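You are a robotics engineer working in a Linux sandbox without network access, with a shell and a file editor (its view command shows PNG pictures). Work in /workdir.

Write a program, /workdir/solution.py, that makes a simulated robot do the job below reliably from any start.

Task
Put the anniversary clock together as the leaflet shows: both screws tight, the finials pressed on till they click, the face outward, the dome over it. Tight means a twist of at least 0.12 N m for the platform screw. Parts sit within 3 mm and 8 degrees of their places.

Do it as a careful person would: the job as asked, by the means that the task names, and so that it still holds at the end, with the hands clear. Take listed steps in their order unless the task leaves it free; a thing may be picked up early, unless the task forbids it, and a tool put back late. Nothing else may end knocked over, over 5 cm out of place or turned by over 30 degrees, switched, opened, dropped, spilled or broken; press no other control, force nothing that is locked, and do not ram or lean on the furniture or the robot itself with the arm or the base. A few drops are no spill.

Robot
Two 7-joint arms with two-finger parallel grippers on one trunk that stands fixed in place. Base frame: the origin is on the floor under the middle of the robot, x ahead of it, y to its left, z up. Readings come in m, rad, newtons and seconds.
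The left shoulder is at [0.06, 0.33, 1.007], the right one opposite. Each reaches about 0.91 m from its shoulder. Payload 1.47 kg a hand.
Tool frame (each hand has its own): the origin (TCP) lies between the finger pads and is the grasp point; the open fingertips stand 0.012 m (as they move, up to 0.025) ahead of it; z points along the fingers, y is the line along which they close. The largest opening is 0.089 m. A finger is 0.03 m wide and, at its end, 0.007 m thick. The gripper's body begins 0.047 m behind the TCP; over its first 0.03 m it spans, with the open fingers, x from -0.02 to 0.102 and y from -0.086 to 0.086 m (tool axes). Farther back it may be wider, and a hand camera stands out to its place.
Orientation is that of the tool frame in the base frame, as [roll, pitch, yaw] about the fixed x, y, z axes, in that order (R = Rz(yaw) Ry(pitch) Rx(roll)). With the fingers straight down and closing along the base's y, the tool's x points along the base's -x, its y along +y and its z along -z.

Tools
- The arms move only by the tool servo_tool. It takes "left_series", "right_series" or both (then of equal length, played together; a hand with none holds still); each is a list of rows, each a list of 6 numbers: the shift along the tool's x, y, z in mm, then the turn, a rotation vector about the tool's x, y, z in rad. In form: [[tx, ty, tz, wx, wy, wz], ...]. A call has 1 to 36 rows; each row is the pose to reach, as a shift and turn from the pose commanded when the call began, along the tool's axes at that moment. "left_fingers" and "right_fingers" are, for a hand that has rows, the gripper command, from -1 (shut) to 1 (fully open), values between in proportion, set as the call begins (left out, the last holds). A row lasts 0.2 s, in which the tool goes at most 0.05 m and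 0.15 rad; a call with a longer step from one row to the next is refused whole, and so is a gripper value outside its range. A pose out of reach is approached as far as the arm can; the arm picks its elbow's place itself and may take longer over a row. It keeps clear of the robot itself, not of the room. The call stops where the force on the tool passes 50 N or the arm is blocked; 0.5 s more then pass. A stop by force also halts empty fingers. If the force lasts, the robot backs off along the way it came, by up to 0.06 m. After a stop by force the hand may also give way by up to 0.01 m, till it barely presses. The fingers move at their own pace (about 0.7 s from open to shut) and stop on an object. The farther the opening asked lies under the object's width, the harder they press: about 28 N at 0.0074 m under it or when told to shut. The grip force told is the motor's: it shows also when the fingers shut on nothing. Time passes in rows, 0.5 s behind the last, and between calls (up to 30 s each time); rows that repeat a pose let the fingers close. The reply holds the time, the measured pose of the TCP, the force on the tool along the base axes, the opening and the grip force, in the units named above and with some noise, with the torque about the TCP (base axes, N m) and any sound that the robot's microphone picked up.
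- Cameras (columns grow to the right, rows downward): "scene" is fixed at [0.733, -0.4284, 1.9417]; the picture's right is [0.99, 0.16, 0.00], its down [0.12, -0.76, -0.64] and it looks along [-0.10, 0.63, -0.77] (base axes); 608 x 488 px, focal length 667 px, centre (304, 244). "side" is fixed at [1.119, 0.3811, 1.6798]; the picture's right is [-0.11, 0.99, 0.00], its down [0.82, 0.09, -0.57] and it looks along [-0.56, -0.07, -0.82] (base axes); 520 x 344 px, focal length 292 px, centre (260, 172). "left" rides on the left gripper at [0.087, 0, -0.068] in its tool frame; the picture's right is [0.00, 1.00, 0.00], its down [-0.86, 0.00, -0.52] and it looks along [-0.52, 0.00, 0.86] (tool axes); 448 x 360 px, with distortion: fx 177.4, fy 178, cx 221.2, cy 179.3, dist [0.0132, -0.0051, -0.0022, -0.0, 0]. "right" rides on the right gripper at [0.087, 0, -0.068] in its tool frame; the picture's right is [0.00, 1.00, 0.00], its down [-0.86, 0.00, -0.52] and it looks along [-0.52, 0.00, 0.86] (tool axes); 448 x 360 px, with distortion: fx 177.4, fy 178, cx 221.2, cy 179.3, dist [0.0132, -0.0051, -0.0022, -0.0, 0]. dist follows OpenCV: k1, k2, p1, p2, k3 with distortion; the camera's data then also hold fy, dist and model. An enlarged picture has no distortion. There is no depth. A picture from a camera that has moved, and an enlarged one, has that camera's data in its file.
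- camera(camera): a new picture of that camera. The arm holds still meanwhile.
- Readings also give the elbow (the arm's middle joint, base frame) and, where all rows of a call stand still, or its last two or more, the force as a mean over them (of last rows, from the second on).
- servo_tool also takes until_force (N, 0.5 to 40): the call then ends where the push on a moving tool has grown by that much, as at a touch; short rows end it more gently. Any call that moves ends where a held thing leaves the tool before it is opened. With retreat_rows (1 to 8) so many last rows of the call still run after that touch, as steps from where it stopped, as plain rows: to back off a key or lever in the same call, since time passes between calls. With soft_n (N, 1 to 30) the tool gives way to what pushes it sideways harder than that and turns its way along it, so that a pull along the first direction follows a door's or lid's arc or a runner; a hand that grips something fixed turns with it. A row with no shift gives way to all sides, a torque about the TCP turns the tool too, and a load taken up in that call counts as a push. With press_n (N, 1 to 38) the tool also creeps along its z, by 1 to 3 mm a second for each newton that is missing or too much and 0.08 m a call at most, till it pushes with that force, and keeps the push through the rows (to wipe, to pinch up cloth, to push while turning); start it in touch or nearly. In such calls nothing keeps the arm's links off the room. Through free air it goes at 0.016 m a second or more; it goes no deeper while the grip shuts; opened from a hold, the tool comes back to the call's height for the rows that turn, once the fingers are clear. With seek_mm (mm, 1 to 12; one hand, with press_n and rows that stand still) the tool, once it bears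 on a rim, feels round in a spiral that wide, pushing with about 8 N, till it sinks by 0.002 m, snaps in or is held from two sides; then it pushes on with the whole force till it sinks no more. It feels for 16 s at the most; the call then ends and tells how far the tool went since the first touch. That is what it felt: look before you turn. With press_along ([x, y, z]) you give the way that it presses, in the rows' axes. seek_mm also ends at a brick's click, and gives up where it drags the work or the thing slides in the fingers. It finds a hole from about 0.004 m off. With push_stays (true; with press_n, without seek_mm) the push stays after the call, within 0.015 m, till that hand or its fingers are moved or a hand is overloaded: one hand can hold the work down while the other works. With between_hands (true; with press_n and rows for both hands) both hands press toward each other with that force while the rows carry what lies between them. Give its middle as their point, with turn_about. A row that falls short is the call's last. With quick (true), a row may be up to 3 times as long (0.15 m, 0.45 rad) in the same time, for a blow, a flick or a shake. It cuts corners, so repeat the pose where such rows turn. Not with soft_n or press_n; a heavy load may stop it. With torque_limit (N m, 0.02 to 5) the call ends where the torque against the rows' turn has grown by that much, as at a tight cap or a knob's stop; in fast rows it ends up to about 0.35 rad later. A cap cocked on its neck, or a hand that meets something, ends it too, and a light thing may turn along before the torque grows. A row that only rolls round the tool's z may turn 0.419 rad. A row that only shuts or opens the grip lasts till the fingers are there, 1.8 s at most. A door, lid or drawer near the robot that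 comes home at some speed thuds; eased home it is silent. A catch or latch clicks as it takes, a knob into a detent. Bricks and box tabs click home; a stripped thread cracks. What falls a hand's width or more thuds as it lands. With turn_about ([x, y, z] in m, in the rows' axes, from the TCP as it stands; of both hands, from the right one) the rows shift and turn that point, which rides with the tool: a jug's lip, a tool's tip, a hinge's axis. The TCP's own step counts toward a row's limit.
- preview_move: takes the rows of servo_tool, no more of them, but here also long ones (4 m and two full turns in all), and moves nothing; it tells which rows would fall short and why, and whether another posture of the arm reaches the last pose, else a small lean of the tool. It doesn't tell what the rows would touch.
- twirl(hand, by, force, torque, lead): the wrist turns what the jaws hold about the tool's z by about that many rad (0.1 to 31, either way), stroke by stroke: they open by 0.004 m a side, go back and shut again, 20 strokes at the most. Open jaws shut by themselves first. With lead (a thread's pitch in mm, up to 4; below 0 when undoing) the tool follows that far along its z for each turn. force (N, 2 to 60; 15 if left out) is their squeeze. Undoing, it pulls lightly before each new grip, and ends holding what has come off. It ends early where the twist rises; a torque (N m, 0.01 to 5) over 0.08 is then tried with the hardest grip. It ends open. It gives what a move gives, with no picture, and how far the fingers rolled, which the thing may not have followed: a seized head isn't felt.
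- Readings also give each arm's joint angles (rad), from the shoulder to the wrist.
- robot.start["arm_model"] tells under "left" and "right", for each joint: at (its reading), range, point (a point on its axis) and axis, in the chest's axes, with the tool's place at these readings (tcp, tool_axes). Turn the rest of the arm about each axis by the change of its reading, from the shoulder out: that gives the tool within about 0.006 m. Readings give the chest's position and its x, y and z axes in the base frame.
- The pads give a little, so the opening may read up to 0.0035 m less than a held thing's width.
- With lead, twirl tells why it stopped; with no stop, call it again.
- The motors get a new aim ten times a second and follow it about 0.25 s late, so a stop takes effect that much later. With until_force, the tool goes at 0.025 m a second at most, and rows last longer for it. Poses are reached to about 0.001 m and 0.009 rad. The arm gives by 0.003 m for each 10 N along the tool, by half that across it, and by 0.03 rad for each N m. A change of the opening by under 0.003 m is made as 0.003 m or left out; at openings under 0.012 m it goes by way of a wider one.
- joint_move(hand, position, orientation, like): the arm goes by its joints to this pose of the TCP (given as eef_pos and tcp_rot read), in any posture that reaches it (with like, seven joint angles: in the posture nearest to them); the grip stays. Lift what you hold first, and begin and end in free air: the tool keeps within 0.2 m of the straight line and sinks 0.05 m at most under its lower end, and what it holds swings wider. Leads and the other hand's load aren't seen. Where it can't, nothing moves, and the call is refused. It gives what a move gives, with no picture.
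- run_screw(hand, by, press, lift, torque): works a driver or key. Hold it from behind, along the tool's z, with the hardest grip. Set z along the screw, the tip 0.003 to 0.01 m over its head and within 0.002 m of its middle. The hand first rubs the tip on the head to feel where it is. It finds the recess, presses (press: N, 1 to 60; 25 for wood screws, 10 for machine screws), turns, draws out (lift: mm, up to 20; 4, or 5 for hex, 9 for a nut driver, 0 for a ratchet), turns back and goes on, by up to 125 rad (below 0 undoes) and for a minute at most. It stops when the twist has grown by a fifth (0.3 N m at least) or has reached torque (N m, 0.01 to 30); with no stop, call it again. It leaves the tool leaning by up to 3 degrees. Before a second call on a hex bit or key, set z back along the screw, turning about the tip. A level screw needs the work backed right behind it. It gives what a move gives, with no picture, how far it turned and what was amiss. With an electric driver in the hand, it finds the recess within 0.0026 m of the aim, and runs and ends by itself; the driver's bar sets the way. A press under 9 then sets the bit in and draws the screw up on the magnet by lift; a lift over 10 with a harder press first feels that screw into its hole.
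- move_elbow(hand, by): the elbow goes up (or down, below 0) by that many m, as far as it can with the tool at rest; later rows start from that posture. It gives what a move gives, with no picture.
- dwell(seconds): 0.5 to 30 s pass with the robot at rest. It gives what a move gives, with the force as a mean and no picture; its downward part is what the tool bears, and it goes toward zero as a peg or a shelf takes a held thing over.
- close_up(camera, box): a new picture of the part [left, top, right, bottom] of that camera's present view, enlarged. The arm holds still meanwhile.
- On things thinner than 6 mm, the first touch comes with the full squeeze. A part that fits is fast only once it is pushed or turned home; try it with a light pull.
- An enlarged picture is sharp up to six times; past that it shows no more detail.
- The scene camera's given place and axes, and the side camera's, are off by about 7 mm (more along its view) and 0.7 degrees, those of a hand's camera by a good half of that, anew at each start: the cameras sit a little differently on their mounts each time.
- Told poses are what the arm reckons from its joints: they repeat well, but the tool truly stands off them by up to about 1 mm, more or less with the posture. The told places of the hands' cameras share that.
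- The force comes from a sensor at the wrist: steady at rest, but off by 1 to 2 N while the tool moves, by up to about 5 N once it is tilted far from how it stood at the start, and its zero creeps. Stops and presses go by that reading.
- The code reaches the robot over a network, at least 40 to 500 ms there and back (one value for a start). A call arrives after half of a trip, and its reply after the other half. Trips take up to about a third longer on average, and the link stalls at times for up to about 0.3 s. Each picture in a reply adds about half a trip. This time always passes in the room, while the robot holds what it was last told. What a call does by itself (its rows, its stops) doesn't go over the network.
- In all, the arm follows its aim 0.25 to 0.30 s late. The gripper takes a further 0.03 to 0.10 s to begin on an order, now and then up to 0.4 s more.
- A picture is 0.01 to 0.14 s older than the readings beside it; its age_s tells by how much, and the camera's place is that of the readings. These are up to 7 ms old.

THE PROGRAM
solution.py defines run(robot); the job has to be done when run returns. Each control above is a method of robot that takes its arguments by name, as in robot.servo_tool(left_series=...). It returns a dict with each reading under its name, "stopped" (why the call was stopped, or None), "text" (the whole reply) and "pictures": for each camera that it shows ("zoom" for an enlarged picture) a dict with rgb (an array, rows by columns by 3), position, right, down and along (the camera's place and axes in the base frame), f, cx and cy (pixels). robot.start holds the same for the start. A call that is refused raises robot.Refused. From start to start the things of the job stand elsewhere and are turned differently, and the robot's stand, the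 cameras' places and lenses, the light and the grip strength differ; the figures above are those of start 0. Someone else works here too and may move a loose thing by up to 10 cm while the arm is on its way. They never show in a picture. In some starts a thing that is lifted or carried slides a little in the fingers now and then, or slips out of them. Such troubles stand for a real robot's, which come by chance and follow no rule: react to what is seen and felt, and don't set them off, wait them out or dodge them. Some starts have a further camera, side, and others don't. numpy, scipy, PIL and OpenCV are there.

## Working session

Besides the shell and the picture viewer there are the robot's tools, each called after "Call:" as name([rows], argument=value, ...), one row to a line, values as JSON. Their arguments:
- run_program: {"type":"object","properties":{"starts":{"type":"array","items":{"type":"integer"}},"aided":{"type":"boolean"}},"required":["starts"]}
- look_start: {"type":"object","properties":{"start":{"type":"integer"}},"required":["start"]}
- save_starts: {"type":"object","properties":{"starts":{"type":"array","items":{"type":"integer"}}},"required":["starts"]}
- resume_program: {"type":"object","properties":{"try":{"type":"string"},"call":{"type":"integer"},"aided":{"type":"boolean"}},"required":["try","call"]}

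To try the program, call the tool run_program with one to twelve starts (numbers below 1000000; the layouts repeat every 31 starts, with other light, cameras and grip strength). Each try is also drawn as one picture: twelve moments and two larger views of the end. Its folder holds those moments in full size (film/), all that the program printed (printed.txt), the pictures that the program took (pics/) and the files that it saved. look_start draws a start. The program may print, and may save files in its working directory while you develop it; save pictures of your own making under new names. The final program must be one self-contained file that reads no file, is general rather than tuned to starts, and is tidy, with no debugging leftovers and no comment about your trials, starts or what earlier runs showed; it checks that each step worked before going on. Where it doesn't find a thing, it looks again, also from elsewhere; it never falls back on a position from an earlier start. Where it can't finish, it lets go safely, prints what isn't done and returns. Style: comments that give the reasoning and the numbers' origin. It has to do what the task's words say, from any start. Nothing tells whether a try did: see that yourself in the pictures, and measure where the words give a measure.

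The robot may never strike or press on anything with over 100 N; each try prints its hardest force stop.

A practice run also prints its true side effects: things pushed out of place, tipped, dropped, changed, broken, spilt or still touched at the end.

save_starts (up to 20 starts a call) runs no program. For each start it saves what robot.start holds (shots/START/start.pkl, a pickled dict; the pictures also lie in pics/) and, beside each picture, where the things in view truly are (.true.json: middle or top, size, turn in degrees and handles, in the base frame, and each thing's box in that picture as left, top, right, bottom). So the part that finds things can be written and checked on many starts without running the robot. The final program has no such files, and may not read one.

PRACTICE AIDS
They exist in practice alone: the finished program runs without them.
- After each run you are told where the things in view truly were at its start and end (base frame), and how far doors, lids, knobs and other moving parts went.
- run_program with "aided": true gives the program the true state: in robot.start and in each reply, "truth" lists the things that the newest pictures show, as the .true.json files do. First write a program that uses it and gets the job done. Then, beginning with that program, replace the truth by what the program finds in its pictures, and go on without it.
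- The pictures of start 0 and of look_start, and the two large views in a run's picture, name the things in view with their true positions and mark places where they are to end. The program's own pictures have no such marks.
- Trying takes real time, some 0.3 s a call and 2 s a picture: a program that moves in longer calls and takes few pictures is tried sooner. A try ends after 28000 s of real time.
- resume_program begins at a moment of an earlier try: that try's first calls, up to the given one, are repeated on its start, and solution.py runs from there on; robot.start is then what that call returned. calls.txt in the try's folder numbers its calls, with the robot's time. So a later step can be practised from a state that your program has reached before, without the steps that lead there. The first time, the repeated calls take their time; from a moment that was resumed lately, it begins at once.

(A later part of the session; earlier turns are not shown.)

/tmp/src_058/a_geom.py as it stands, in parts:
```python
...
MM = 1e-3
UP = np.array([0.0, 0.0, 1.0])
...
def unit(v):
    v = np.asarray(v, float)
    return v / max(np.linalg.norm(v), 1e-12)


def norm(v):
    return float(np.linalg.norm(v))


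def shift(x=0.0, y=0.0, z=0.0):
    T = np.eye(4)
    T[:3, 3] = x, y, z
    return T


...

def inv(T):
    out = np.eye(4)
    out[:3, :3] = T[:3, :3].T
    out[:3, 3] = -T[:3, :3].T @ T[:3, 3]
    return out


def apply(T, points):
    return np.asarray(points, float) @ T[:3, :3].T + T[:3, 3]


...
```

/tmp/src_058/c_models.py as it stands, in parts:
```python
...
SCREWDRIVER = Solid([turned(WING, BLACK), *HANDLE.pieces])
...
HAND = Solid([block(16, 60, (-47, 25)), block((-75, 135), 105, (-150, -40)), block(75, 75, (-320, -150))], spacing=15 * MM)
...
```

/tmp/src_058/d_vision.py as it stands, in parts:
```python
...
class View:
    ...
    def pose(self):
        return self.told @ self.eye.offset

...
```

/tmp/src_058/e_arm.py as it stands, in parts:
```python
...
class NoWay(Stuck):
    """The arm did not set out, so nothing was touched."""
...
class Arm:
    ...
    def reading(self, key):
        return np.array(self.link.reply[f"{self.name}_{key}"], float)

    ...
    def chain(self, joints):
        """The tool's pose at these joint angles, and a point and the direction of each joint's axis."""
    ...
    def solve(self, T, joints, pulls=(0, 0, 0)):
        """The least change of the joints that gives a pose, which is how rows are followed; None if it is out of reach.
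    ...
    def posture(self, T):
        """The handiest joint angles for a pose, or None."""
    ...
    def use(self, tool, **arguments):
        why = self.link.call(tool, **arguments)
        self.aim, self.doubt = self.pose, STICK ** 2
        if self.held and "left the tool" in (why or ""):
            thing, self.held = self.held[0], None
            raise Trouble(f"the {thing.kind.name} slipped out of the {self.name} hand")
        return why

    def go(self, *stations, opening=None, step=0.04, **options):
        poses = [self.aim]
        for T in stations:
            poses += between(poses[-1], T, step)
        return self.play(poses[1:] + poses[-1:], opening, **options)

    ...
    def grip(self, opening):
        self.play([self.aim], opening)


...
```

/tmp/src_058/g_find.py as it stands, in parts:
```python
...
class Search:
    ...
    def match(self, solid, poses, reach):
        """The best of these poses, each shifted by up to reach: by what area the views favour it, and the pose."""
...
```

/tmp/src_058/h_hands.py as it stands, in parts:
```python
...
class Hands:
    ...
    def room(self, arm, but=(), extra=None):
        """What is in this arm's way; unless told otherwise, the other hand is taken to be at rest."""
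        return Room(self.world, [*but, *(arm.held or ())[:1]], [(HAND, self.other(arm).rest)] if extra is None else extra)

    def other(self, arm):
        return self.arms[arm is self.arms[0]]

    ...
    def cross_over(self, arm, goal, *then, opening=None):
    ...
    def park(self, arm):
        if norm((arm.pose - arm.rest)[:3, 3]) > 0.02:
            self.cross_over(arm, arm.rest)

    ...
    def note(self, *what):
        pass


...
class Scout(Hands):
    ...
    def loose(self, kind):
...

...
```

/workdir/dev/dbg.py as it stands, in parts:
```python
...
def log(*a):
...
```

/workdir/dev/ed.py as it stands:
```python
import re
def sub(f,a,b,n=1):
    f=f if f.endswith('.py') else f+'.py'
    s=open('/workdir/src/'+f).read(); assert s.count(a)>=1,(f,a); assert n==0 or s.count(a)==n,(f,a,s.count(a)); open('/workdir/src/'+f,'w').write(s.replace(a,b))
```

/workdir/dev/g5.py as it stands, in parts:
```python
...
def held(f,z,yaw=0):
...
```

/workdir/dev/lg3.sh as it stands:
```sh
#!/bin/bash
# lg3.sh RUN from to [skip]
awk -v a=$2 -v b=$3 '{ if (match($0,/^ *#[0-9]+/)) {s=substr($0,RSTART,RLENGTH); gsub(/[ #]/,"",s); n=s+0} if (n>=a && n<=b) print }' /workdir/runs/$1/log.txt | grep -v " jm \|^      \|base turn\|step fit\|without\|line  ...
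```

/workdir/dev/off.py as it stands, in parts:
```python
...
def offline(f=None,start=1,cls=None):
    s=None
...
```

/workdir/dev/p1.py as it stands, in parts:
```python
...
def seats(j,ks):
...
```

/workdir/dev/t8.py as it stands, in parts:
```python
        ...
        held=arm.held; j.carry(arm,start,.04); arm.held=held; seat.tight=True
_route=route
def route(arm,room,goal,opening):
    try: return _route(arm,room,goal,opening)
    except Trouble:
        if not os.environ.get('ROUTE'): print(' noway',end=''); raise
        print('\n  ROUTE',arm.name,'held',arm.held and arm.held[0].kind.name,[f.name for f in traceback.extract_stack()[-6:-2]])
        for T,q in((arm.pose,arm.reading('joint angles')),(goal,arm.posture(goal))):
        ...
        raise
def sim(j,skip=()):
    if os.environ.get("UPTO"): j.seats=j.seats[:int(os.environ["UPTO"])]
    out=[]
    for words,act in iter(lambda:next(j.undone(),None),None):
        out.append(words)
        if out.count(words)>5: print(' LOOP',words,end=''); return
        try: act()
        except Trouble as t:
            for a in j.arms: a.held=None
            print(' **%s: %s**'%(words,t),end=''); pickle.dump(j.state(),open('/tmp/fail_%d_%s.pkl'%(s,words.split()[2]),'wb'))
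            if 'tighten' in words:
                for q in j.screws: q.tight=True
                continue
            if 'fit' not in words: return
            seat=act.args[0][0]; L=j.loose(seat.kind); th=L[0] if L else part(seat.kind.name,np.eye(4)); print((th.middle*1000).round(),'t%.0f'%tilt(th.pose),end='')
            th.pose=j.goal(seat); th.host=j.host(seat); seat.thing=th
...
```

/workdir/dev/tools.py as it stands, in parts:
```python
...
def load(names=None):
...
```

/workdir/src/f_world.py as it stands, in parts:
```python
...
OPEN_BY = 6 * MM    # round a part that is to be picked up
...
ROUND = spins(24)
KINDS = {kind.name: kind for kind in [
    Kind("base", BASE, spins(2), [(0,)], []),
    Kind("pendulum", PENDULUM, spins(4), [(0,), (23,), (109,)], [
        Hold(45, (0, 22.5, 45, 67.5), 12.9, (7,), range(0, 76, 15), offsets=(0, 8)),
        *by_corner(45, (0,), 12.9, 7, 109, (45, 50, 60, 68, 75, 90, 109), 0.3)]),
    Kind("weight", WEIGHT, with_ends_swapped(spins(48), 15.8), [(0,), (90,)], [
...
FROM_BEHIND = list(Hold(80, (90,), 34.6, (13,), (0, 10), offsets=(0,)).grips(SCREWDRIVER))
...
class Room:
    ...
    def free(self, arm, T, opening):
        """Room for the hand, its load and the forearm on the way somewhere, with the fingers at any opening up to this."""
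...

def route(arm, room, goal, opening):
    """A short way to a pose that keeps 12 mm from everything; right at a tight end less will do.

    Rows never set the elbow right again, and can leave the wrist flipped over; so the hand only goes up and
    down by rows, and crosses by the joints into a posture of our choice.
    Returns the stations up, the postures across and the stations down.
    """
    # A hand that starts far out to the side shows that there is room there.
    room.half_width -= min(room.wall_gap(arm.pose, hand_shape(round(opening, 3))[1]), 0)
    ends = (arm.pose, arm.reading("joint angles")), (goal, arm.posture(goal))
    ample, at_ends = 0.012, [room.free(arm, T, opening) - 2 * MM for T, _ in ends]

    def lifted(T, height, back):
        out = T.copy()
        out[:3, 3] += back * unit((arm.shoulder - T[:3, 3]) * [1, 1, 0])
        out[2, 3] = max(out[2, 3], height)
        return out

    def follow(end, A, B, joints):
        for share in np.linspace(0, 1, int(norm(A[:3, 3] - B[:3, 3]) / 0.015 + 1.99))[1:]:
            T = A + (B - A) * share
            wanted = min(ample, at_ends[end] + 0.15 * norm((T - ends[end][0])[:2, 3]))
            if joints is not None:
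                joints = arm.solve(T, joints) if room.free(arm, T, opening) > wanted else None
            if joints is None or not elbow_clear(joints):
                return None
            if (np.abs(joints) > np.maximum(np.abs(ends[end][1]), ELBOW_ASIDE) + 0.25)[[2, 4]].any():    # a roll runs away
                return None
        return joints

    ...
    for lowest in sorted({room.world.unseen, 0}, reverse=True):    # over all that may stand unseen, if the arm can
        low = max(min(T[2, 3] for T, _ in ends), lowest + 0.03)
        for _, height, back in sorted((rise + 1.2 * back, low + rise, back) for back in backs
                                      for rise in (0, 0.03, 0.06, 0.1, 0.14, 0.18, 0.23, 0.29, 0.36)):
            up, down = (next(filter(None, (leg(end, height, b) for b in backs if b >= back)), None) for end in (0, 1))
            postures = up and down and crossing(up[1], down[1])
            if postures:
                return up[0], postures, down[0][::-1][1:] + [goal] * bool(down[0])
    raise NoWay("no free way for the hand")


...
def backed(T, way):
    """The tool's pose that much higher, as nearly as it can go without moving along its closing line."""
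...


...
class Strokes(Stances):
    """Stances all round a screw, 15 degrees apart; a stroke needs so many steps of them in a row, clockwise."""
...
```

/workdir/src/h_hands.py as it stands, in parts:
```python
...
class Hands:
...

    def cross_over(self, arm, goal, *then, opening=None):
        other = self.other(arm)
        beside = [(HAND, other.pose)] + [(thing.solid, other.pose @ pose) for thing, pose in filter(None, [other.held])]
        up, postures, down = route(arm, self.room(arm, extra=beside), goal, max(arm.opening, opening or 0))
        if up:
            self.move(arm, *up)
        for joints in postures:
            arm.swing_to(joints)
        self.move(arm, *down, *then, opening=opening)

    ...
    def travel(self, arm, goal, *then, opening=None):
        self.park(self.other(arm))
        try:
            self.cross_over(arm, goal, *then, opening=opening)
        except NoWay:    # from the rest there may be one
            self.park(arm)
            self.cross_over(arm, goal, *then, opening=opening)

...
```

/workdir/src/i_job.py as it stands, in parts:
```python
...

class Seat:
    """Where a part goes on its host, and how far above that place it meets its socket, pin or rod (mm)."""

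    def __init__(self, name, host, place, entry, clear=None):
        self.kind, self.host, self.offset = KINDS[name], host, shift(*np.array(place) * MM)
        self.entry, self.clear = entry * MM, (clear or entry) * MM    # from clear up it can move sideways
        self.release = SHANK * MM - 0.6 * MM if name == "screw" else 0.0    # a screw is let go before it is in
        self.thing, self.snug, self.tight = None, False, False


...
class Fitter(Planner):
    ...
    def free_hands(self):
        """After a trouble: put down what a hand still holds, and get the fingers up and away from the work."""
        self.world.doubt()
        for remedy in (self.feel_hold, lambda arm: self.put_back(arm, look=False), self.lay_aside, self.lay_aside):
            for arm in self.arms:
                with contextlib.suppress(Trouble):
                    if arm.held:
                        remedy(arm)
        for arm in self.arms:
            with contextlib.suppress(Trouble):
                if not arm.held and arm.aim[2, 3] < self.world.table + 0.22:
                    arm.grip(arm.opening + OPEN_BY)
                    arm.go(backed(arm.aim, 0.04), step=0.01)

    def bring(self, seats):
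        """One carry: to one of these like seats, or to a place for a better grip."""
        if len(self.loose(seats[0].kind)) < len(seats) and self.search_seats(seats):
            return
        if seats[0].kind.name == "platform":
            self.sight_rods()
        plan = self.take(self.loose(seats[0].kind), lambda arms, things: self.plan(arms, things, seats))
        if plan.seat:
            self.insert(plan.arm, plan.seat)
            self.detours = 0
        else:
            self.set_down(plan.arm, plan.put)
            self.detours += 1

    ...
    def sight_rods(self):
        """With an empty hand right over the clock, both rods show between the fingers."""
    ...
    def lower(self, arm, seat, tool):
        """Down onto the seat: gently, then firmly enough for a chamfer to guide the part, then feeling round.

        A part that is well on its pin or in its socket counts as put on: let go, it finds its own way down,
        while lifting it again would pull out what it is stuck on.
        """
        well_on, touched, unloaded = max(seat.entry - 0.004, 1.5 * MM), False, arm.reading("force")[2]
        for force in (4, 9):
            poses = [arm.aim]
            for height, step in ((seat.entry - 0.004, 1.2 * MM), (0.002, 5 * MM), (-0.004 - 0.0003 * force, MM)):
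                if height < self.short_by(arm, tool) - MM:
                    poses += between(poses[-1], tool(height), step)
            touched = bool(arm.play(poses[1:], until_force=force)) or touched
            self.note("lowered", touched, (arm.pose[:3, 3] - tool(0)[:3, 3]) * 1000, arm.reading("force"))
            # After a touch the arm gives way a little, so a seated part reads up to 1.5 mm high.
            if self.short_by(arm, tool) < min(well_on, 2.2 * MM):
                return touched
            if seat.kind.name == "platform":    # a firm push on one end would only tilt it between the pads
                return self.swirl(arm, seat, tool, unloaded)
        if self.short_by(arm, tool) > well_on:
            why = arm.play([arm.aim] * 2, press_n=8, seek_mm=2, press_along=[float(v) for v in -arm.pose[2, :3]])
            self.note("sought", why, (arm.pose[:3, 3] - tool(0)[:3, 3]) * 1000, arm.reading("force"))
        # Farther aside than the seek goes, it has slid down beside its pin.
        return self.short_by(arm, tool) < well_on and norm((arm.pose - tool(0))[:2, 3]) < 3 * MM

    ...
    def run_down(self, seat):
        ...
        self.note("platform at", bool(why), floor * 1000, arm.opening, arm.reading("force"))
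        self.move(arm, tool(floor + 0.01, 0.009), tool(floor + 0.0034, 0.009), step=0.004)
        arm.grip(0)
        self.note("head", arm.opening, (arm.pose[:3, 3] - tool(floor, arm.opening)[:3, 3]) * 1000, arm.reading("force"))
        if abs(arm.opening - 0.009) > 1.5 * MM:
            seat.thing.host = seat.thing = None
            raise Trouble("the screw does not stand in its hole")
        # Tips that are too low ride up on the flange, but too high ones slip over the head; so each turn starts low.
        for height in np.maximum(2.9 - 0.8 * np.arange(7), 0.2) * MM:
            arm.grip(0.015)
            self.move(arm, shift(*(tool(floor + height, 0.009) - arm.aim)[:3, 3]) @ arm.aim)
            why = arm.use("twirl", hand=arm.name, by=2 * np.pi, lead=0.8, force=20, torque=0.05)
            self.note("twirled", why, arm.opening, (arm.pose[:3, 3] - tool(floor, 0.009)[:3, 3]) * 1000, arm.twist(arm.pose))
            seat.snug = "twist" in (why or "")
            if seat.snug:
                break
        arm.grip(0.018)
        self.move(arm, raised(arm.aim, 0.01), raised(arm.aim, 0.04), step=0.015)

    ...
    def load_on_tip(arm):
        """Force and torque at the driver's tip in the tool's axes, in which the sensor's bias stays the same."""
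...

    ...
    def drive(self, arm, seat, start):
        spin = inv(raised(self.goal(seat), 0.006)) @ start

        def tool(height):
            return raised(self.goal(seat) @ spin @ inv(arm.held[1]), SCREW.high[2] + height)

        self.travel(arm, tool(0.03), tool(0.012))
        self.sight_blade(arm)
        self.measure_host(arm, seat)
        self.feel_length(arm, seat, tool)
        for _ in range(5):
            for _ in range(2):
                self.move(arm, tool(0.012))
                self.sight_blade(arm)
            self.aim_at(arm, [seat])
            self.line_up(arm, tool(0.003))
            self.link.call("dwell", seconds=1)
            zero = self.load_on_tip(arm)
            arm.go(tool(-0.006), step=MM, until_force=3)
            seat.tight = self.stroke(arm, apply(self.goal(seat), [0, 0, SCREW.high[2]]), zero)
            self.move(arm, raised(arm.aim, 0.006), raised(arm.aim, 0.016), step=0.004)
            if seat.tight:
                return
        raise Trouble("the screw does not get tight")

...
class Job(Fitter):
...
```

```bash
cd /workdir; export OMP_NUM_THREADS=1 OPENBLAS_NUM_THREADS=1; python - <<'E'
exec(open('/workdir/dev/ed.py').read())
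sub('a_geom','''def inv(T):
    out = np.eye(4)
    out[:3, :3] = T[:3, :3].T
    out[:3, 3] = -T[:3, :3].T @ T[:3, 3]
    return out


''','')
sub('i_job','''        self.thing, self.snug, self.tight = None, False, False
''','''        self.catch = 1.6 * MM if name == "finial" else 0.0    # a finial stays that high till it is pressed home
        self.thing, self.snug, self.tight = None, False, False
''')
sub('i_job','''        well_on, touched, unloaded = max(seat.entry - 0.004, 1.5 * MM), False, arm.reading("force")[2]
''','''        well_on, touched, unloaded = max(seat.entry - 0.004, 1.5 * MM) + seat.catch, False, arm.reading("force")[2]
''')
sub('i_job',"< min(well_on, 2.2 * MM):","< min(well_on, 2.2 * MM + seat.catch):")
sub('i_job','''        for height in np.maximum(2.9 - 0.8 * np.arange(7), 0.2) * MM:
''','''        for turns, height in enumerate(np.maximum(2.9 - 0.8 * np.arange(8), 0.2) * MM):
''')
sub('i_job','''            seat.snug = "twist" in (why or "")
''','''            seat.snug = "twist" in (why or "") and turns > 1    # it takes about four; an early stop is only a snag
''')
sub('i_job','''        for _ in range(5):
            for _ in range(2):
''','''        for _ in range(10):    # one stroke will do, unless the fingers have left the screw a turn or two short
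            for _ in range(2):
''')
E
head -22 src/a_geom.py; grep -n "def stroke" -A24 src/i_job.py; cat > /tmp/u1.py <<'E'
__name__='x'
import os; os.environ['ROUTE']='1'
exec(open('/workdir/dev/t8.py').read())
j=offline('/workdir/runs/058_start4/s0669*',4,P)
L,R=j.arms; d=j.loose(KINDS['screwdriver'])[0]
g=min(FROM_BEHIND,key=lambda g:norm((L.pose@inv(g.pose))[:3,3]-[.68,-.04,.88])); L.held=d,inv(g.pose); print((L.pose@L.held[1])[:3,3])
for a in j.arms: print(a.pose[:3,3],a.pose[:3,2],a.reading('joint angles'),a.opening,a.rest[:3,3])
try: j.park(R)
except Trouble as t: print(t)
E
```

```text
import collections
import contextlib
import functools
import itertools
import warnings

import cv2
import numpy as np
from scipy import ndimage
from scipy.spatial import ConvexHull, cKDTree
from scipy.spatial.transform import Rotation

MM = 1e-3
UP = np.array([0.0, 0.0, 1.0])
HANDS = ("left", "right")


# ---------------------------------------------------------------- poses (4 x 4 matrices)

def unit(v):
    v = np.asarray(v, float)
    return v / max(np.linalg.norm(v), 1e-12)
231:        def strokes(arm, grips):
232-            return [Strokes(arm, self.room(arm, [driver]), grips, raised(self.goal(seat), 0.006) @ ROUND, 0.026, 0)
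233-                    for seat in self.screws if not seat.tight]
234-
235-        # With the camera on the handle's side, the handle would hide the blade.
236-        grips, plans = [g for g in driver.kind.grips if g.camera_high and g.pose[2, 0] < 0], []
237-        for arm in arms:
238-            passing = best_plan(driver, self.takes(arm, driver, BY_NECK))
239-            passing.passes_to = best_plan(driver, *strokes(self.other(arm), FROM_BEHIND))
240-            passing.cost += passing.passes_to.cost + 1
241-            plans += [passing, best_plan(driver, self.takes(arm, driver, grips), *strokes(arm, grips))]
242-        plan = cheapest([Plan()] + plans)
243-        self.note("plan driver", plan.arm and plan.arm.name, plan.cost, plan.passes_to and plan.passes_to.cost, plan.grip and to_row(inv(plan.grip.pose)) * 1000)
244-        return plan
245-
246-    def sweep_plan(self, thing):
247-        """A straight push with the shut fingers that brings a hemmed-in part into the open: arm, first and last pose."""
248-        world, best, (boxes, corners) = self.world, (np.inf, None), hand_shape(0.0)
249-        points, others = apply(thing.pose, thing.solid.cloud), cKDTree(Room(world, [thing]).fine)
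250-        floor, rooms = world.ground(points).min(), {arm: self.room(arm, [thing]) for arm in self.arms}
251-        for arm, way in itertools.product(self.arms, ROUND[:, :3, 0]):
252-            # It must stay on its level, and not be driven into anything.
253-            passed, across = [points + s * way for s in (0.005, 0.01, 0.02, 0.03, 0.04)], np.cross(UP, way)
254-            free = [others.query(moved)[0].min() for moved in passed]
255-            if np.diff([others.query(points)[0].min()] + free)[:2].min() < -MM or (world.ground(passed) != floor).any():
--
670:    def stroke(self, arm, head, zero):
671-        """Press the tip on the head and turn. Within a quarter turn its wings drop in; then the twist must rise."""
672-        tip, axis = arm.held[1][:3, 3], arm.held[1][:3, 2]
673-        unloaded, twist, turned = (arm.pose[:3, :3] @ zero[:3])[2], 0.0, 0.0
674-        for press in itertools.chain((3, 6, 8), itertools.repeat(9)):
675-            off, step = apply(arm.pose, tip) - head, 0 if press < 9 else 0.13 if twist < 0.12 else 0.07
676-            turned += step
677-            if norm(off[:2]) > 3.5 * MM or off[2] < -6 * MM or turned > Strokes.STEPS * 2 * np.pi / len(ROUND):
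678-                return False
679-            # Under load the arm gives sideways, which would swing the driver between the pads; so each step steers back.
680-            row = np.r_[-0.8 * (off * [1, 1, 0]) @ arm.pose[:3, :3] / MM, -step * axis]
681-            arm.use("servo_tool", **{f"{arm.name}_series": [(row * k / 3).tolist() for k in (1, 2, 3)]},
682-                    press_n=max(unloaded + press, 1), press_along=(-axis).tolist(), turn_about=tip.tolist(), push_stays=True)
683-            self.note("stroke", (apply(arm.pose, tip) - head) * 1000, self.load_on_tip(arm)[:3] - zero[:3], (self.load_on_tip(arm) - zero)[3:] @ axis)
684-            twist = (self.load_on_tip(arm) - zero)[3:] @ axis
685-            # Well over the 0.12 N m asked for; from about 0.25 N m on the whole clock would turn along.
686-            if twist > 0.19:
687-                return True
688-
689-
690-class Job(Fitter):
691-    TRIES = 9    # for each step; a part may need three carries even when nothing goes wrong
692-
693-    def undone(self):
694-        """What is still to do, in the leaflet's order: (words, action)."""
```

```bash
cd /workdir; cat > /tmp/u2.py <<'E'
import pickle,numpy as np,sys,re
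np.set_printoptions(suppress=True,precision=1,linewidth=200)
from scipy.spatial.transform import Rotation as R
for run in sys.argv[1:]:
    Q={q[0]:q for q in pickle.load(open('/workdir/runs/%s/q.pkl'%run,'rb'))}
    S={int(m[1]):m[2] for m in (re.match(r'#(\d+) t=\d+ stroke (.*)',l) for l in open('/workdir/runs/%s/log.txt'%run)) if m}
    tot=np.zeros(3); out=[]; k=0
    for n in sorted(S):
        _,h,_,rows,a,b=Q[n]; Ra=R.from_euler('xyz',a[1]); tot=tot+Ra.apply(rows[-1][:3]); out.append(tot[:2].round(1))
        if n+1 not in S:
            _,h,_,rows,a,b=Q[n+1]; d=(np.array(b[0])-a[0])*1000
            print(run[4:],n,*out[2::3],'sum',tot[:2],'jump',d-R.from_euler('xyz',a[1]).apply(rows[-1][:3]),S[n].split(']')[-1]); tot=np.zeros(3); out=[]; k+=1
            if k>3: break
E
python /tmp/u2.py 058_start7 058_start5 058_start1 058_start2 058_start6 057_start0
```

```text
start7 772 [-0.7  0.5] [-1.9  0.9] [-2.5 -0.2] [-3.1 -2.7] sum [-3.9 -4.3] jump [-3.6 -3.7 -5.8]  0.2176
start7 808 [-2.2 -0.3] [-3.8 -0.2] [-4.3 -0.7] sum [-4.2 -1.7] jump [-2.5 -1.2 -7.2]  0.2204
start5 671 [ 0.6 -0.3] [-2.6 -1.7] [-4.8 -1.2] [-5.1 -1.5] sum [-5.  -1.7] jump [-3.4 -2.2 -8.7]  0.2138
start5 708 [ 0.4 -1.8] [-1.9 -4.8] [-4.2 -6.4] [-4.4 -7.6] sum [-4.4 -7.9] jump [ -4.   -5.  -10.3]  0.2329
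start1 877 [ 0.2 -0.3] [-1.  -0.4] [-2.8  0.2] sum [-3.3  0.5] jump [-2.5  0.5 -6.5]  0.2181
start1 920 [-0.6  0.4] [-1.3  0.4] [-2.6  0.9] [-3.4  1. ] [-4.   0.9] [-4.4  0.7] sum [-4.4  0.7] jump [ -3.4  -1.8 -10.9]  0.2154
start2 622 [0.4 0.2] [-1.8  0.9] [-3.3  1.9] [-3.1  1.6] sum [-3.1  1.6] jump [-1.6 -0.1 -5.6]  0.1989
start2 656 [1. 1.] [-0.4  1.2] [-1.7  0.9] sum [-1.5  0.4] jump [-1.1 -0.7 -5.4]  0.2004
start6 878 [-0.4 -0.8] [-0.8 -2.1] [-2.4 -2.8] [-4.  -2.9] [-5.2 -2.6] sum [-5.6 -2.2] jump [-3.6 -1.9 -6.7]  -0.0124
start6 907 [ 0.1 -0.5] [-1.  -1.2] [-2.7 -2.2] [-3.7 -2.9] [-4.5 -3.6] sum [-5.1 -3.4] jump [-3.5 -2.  -7. ]  -0.0239
start6 939 [-0.1 -0.7] [-1.1 -1.8] [-2.7 -2.8] [-4.4 -3.1] [-5.8 -3.2] sum [-6.4 -2.8] jump [-3.9 -0.9 -6.9]  -0.0249
start6 969 [ 0.7 -1. ] [-0.8 -1.6] [-3.3 -1.4] [-5.2 -0.6] [-5.4 -0.2] sum [-5.5 -0.4] jump [-2.1 -0.7 -7.6]  -0.0485
start0 775 [0.8 0.9] [ 1.6 -0.4] [ 1.2 -2.3] [ 0.1 -2.9] sum [-0.6 -2.6] jump [-0.7 -1.9 -3.1]  0.2426
start0 931 [0.3 0.3] [0.7 1.2] [1.4 1.3] sum [1.4 1.3] jump [ 1.7 -0.4 -3.3]  0.245
```

```bash
cd /workdir; export OMP_NUM_THREADS=1 OPENBLAS_NUM_THREADS=1; python - <<'E'
exec(open('/workdir/dev/ed.py').read())
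sub('a_geom','from scipy import ndimage\n','from numpy.linalg import inv\nfrom scipy import ndimage\n')
s=open('/workdir/src/i_job.py').read()
a=s.index('        unloaded, twist, turned ='); b=s.index('\n\nclass Job(')
s=s[:a]+'''        unloaded, steps, twist, turned = (arm.pose[:3, :3] @ zero[:3])[2], [], 0.0, 0.0

        def bear(press, step=0.0, aside=0.0):
            """Under load the arm gives sideways, which would swing the driver between the pads; so each step steers back."""
            steps.append(aside - 0.8 * (apply(arm.pose, tip) - head) * [1, 1, 0])
            row = np.r_[steps[-1] @ arm.pose[:3, :3] / MM, -step * axis]
            arm.use("servo_tool", **{f"{arm.name}_series": [(row * k / 3).tolist() for k in (1, 2, 3)]},
                    press_n=max(unloaded + press, 1), press_along=(-axis).tolist(), turn_about=tip.tolist(), push_stays=True)
            self.note("stroke", (apply(arm.pose, tip) - head) * 1000, self.load_on_tip(arm)[:3] - zero[:3], (self.load_on_tip(arm) - zero)[3:] @ axis)

        def on_head():
            off = apply(arm.pose, tip) - head
            return norm(off[:2]) < 3.5 * MM and off[2] > -6 * MM

        for press in (3, 6, 9):
            if on_head():
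                bear(press)
        while twist < TIGHT and on_head() and turned < (Strokes.STEPS - 0.5) * 2 * np.pi / len(ROUND):
            step = 0.13 if twist < 0.12 else 0.07
            bear(9, step)
            twist, turned = (self.load_on_tip(arm) - zero)[3:] @ axis, turned + step
        # The steering is undone along with the load, or the tip would drag the clock aside as it comes out.
        tight, steered = twist >= TIGHT and on_head(), sum(steps)
        for press in (6, 3, 1):
            bear(press, aside=-steered / 4)
        return tight
'''+s[b:]
s=s.replace('''class Seat:
''','''TIGHT = 0.19    # N m; well over the 0.12 asked for, but short of the 0.3 at which the whole clock turns along


class Seat:
''')
open('/workdir/src/i_job.py','w').write(s)
sub('i_job','''        if seats[0].kind.name == "platform":
            self.sight_rods()''','''        if seats[0].kind.name in ("platform", "movement"):    # these hide the rods once they are in the hand
            self.sight_rods()''')
E
python /tmp/u1.py
```

```text
[ 0.68 -0.04  0.88]
[0.68 0.01 0.95] [ 0.01 -0.56 -0.83] [ 0.15  0.68  0.25  1.28  0.47  1.04 -0.09] 0.0313 [0.44 0.45 1.21]
[ 0.66 -0.09  0.98] [ 0.23  0.73 -0.64] [-0.12  0.35  0.37  1.8   0.96  0.77  1.25] 0.0464 [ 0.45 -0.25  1.21]

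  ROUTE right held None ['<module>', 'park']
    [655. -90. 982.] z [ 0.23  0.73 -0.64] tw 1.8 q [-0.12  0.35  0.37  1.8   0.96  0.77  1.25] 13 20 20 7 10 20 20 20 20 20 20 20 20 20 20
    [ 452. -251. 1207.] z [ 0.  0. -1.] tw 0.0 q [ 0.2  -0.16 -0.    1.51 -0.    1.79  0.  ] 20 20 20 20 20 20 20x 20x 20x 20x 20x 20x 20x 20x 20x
no free way for the hand
```

```bash
cd /workdir; export OMP_NUM_THREADS=1 OPENBLAS_NUM_THREADS=1; cat >> /tmp/u1.py <<'E'
arm=R; other=L; room=j.room(arm,extra=[(HAND, other.pose),(SCREWDRIVER,L.pose@L.held[1])])
T=arm.pose; q0=arm.reading('joint angles')
for name,d in(('back',unit((arm.shoulder-T[:3,3])*[1,1,0])),('diag',unit(unit((arm.shoulder-T[:3,3])*[1,1,0])+UP)),('-z',-T[:3,2])):
    q=q0; o=[]
    for s in np.arange(0,.25,.015):
        X=shift(*s*d)@T; q=None if q is None else arm.solve(X,q); o.append('%.0f/%s'%(1000*room.free(arm,X,.0464),q is not None and q[4].round(1)))
    print(name,*o)
qb=arm.posture(arm.rest)
for s in np.linspace(0,1,15): X=arm.chain(q0+(qb-q0)*s)[0]; print('%.0f'%(1000*room.free(arm,X,.0464)),end=' ')
E
python /tmp/u1.py | tail -4
```

```text
back 13/1.0 19/1.0 14/1.0 7/1.0 1/1.1 -5/1.1 -12/1.1 -18/1.1 -24/1.1 -31/1.2 -37/1.2 -44/1.2 -50/1.2 -56/1.2 -63/1.2 -69/1.2 -75/1.2
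diag 13/1.0 20/1.0 18/1.0 13/1.0 9/1.0 4/1.0 -0/1.0 -5/1.0 -9/1.0 -14/1.0 -18/1.0 -23/1.0 -27/1.0 -32/1.0 -37/1.0 -41/1.0 -46/1.0
-z 13/1.0 15/1.0 4/1.0 -7/1.0 -18/0.9 -29/0.9 -40/0.9 -51/0.9 -62/0.9 -73/0.9 -84/0.9 -96/0.9 -107/0.9 -118/0.9 -129/0.9 -140/0.9 -151/0.9
12 19 11 -0 9 20 20 20 20 20 20 20 20 20 20 
```

```bash
cd /workdir; export OMP_NUM_THREADS=1 OPENBLAS_NUM_THREADS=1; python - <<'E'
exec(open('/workdir/dev/ed.py').read())
sub('f_world','''def route(arm, room, goal, opening):
    """A short way to a pose that keeps 12 mm from everything; right at a tight end less will do.
''','''def route(arm, room, goal, opening, ample):
    """A short way to a pose that keeps this ample gap to everything; right at a tight end less will do.
''')
sub('f_world','''    Returns the stations up, the postures across and the stations down.
''','''    Returns the stations up, the postures across and the stations down; None if there is no way.
''')
sub('f_world','''    ample, at_ends = 0.012, [room''','''    at_ends = [room''')
sub('f_world','''    raise NoWay("no free way for the hand")
''','''    return None
''')
sub('h_hands','''    def cross_over(self, arm, goal, *then, opening=None):
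''','''    def cross_over(self, arm, goal, *then, opening=None, gaps=(0.012, 0.004)):
''')
sub('h_hands','''        up, postures, down = route(arm, self.room(arm, extra=beside), goal, max(arm.opening, opening or 0))
''','''        room, widest = self.room(arm, extra=beside), max(arm.opening, opening or 0)
        way = next(filter(None, (route(arm, room, goal, widest, gap) for gap in gaps)), None)
        if not way:
            raise NoWay("no free way for the hand")
        up, postures, down = way
''')
sub('h_hands','''            self.cross_over(arm, goal, *then, opening=opening)
        except NoWay:''','''            self.cross_over(arm, goal, *then, opening=opening, gaps=[0.012])
        except NoWay:''')
sub('i_job','''                if not arm.held and arm.aim[2, 3] < self.world.table + 0.22:
                    arm.grip(arm.opening + OPEN_BY)
                    arm.go(backed(arm.aim, 0.04), step=0.01)
''','''                if not arm.held and (arm.aim[2, 3] < self.world.table + 0.22 or self.other(arm).held):
                    arm.grip(arm.opening + OPEN_BY)
                    arm.go(backed(arm.aim, 0.04), step=0.01, until_force=12)
''')
s=open('/workdir/dev/t8.py').read()
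a=s.index('_route=route'); b=s.index('def sim(')
s=s[:a]+'''_route=route
def route(arm,room,goal,opening,ample):
    way=_route(arm,room,goal,opening,ample)
    if not way: print(' noway%.0f'%(1000*ample),end='')
    return way
'''+s[b:]
open('/workdir/dev/t8.py','w').write(s)
E
sed -i '/^arm=R/,$d' /tmp/u1.py; python /tmp/u1.py | tail -2;  n=$(grep "step fit the screw (1" runs/058_start3/log.txt | head -1| sed 's/^#\([0-9]*\).*/\1/'); W=130 dev/lg3.sh 058_start3 $n 1400 "plan" ; grep -E "^      screw" runs/058_start3/log.txt | tail -7 | tr '\n' ' '; ls runs/058_start3/s*screw1*
```

```text
[ 0.66 -0.09  0.98] [ 0.23  0.73 -0.64] [-0.12  0.35  0.37  1.8   0.96  0.77  1.25] 0.0464 [ 0.45 -0.25  1.21]
 noway12#698 examine screw [ 578.2 -316.6 747.6] tilt 180.0 0.4209
#701 examine screw [ 579.4 -313.1 751.6] tilt 51.8 0.5374
#701 sweep 2.6572
#704 swept None [-0.28 0.13 -0.72]
TROUBLE no hand can take the screw as it lay 'bring', 'take']
#777 survey table 0.7400 
#857 survey table 0.7400 
#886 on seat screw [606.1 -4.9 833.1] tilt 6.4 0.3571 [ -0.77 -0.38 -2.35 -69.14 89.03 0.08]
TROUBLE the part is nowhere to be seen 'bring', 'take']
#969 survey table 0.7400 
#1049 survey table 0.7400 
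#1079 on seat screw [605.6 -5.3 833.8] tilt 13.0 0.5747 [ -0.42 1.4 -1.5 214.78 -71.48 -0.19]
#1086 examine screw [606.3 -5.8 833.3] tilt 0.0 0.4792
#1089 examine screw [606.3 -5.7 833.3] tilt 0.0 0.3556
TROUBLE the screw is not where it was 'bring', 'take', 'examine']
#1160 survey table 0.7400 
#1185 examine screw [ 584.7 -319.2 752.3] tilt 51.8 0.1042
#1188 examine screw [ 583.3 -325.3 751.3] tilt 48.8 0.5416
#1188 sweep inf
TROUBLE no hand can take the screw as it lay 'bring', 'take']
#1264 survey table 0.7400 
#1289 examine screw [ 581.5 -328.1 750.6] tilt 38.2 0.5406
#1293 examine screw [ 578.8 -326.1 750.9] tilt 0.0 0.6233
#1293 sweep inf
TROUBLE no hand can take the screw as it lay 'bring', 'take']
      screwdriver [ 590. -160.  761.] t83        screwdriver [ 590. -160.  761.] t83        screwdriver [ 590. -160.  761.] t82        screwdriver [ 590. -160.  761.] t82        screw [ 585. -320.  752.] t46        screwdriver [ 590. -160.  761.] t83        screw [ 583. -325.  751.] t49 runs/058_start3/s0689_screw1.pkl
runs/058_start3/s0707_screw1.pkl
runs/058_start3/s0888_screw1.pkl
runs/058_start3/s1091_screw1.pkl
runs/058_start3/s1190_screw1.pkl
```

```bash
cd /workdir; ls; wc -l src/*.py; free -m
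```

```text
dev
pics
runs
shots
solution.py
src
start0
    94 src/a_geom.py
    87 src/b_solid.py
   197 src/c_models.py
   246 src/d_vision.py
   229 src/e_arm.py
   470 src/f_world.py
   288 src/g_find.py
   592 src/h_hands.py
   767 src/i_job.py
  2970 total
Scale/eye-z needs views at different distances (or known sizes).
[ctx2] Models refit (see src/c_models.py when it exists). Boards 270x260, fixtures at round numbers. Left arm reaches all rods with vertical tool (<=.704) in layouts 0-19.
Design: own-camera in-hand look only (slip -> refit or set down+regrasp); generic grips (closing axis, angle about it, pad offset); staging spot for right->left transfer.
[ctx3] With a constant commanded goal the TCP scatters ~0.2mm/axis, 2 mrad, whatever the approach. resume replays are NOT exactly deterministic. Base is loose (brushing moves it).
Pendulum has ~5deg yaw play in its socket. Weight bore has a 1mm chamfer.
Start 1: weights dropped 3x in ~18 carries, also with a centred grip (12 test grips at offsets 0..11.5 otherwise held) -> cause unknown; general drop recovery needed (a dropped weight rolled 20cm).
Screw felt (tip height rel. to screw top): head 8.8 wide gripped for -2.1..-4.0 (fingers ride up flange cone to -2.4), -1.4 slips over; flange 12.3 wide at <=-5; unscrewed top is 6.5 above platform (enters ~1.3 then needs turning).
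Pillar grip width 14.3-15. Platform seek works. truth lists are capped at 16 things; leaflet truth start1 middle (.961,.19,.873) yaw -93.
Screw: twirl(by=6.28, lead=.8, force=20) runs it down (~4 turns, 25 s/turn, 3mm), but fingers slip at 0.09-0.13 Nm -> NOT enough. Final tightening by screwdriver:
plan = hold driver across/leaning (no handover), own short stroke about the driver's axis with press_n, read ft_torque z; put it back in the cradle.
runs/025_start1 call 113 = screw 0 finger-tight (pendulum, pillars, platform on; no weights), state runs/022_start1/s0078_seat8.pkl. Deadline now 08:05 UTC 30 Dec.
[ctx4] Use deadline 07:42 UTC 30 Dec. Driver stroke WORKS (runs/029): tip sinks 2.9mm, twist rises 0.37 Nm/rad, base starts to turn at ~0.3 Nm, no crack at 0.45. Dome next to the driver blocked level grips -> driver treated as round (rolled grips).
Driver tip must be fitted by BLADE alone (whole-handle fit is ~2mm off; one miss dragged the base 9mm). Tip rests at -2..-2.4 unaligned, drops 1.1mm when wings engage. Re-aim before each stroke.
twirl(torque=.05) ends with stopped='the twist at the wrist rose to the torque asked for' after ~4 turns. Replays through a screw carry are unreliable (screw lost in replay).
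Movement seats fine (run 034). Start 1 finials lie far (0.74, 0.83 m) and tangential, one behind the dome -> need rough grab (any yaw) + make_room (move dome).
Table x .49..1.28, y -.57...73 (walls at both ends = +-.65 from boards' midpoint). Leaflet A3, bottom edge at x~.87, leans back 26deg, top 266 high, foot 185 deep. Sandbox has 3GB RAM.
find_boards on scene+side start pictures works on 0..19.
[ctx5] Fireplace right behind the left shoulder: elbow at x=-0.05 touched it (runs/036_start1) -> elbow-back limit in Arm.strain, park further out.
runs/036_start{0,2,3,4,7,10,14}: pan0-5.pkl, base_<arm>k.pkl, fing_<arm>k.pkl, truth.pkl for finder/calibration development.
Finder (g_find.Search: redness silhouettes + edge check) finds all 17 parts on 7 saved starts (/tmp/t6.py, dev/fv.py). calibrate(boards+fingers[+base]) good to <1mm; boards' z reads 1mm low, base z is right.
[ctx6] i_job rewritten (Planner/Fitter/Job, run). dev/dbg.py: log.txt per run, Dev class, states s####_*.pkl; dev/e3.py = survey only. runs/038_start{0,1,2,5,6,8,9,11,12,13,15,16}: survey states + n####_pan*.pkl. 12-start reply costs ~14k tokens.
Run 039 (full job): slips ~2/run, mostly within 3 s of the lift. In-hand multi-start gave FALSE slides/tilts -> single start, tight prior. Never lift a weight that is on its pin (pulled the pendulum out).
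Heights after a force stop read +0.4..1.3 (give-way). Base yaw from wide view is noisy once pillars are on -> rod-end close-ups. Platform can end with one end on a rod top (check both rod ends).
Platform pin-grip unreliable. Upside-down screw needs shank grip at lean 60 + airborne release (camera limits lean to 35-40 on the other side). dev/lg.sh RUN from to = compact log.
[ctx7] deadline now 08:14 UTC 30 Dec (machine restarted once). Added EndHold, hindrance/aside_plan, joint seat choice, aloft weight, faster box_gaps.
               total        used        free      shared  buff/cache   available
Mem:            3984         390        3416          13         444        3593
Swap:              0           0           0
```

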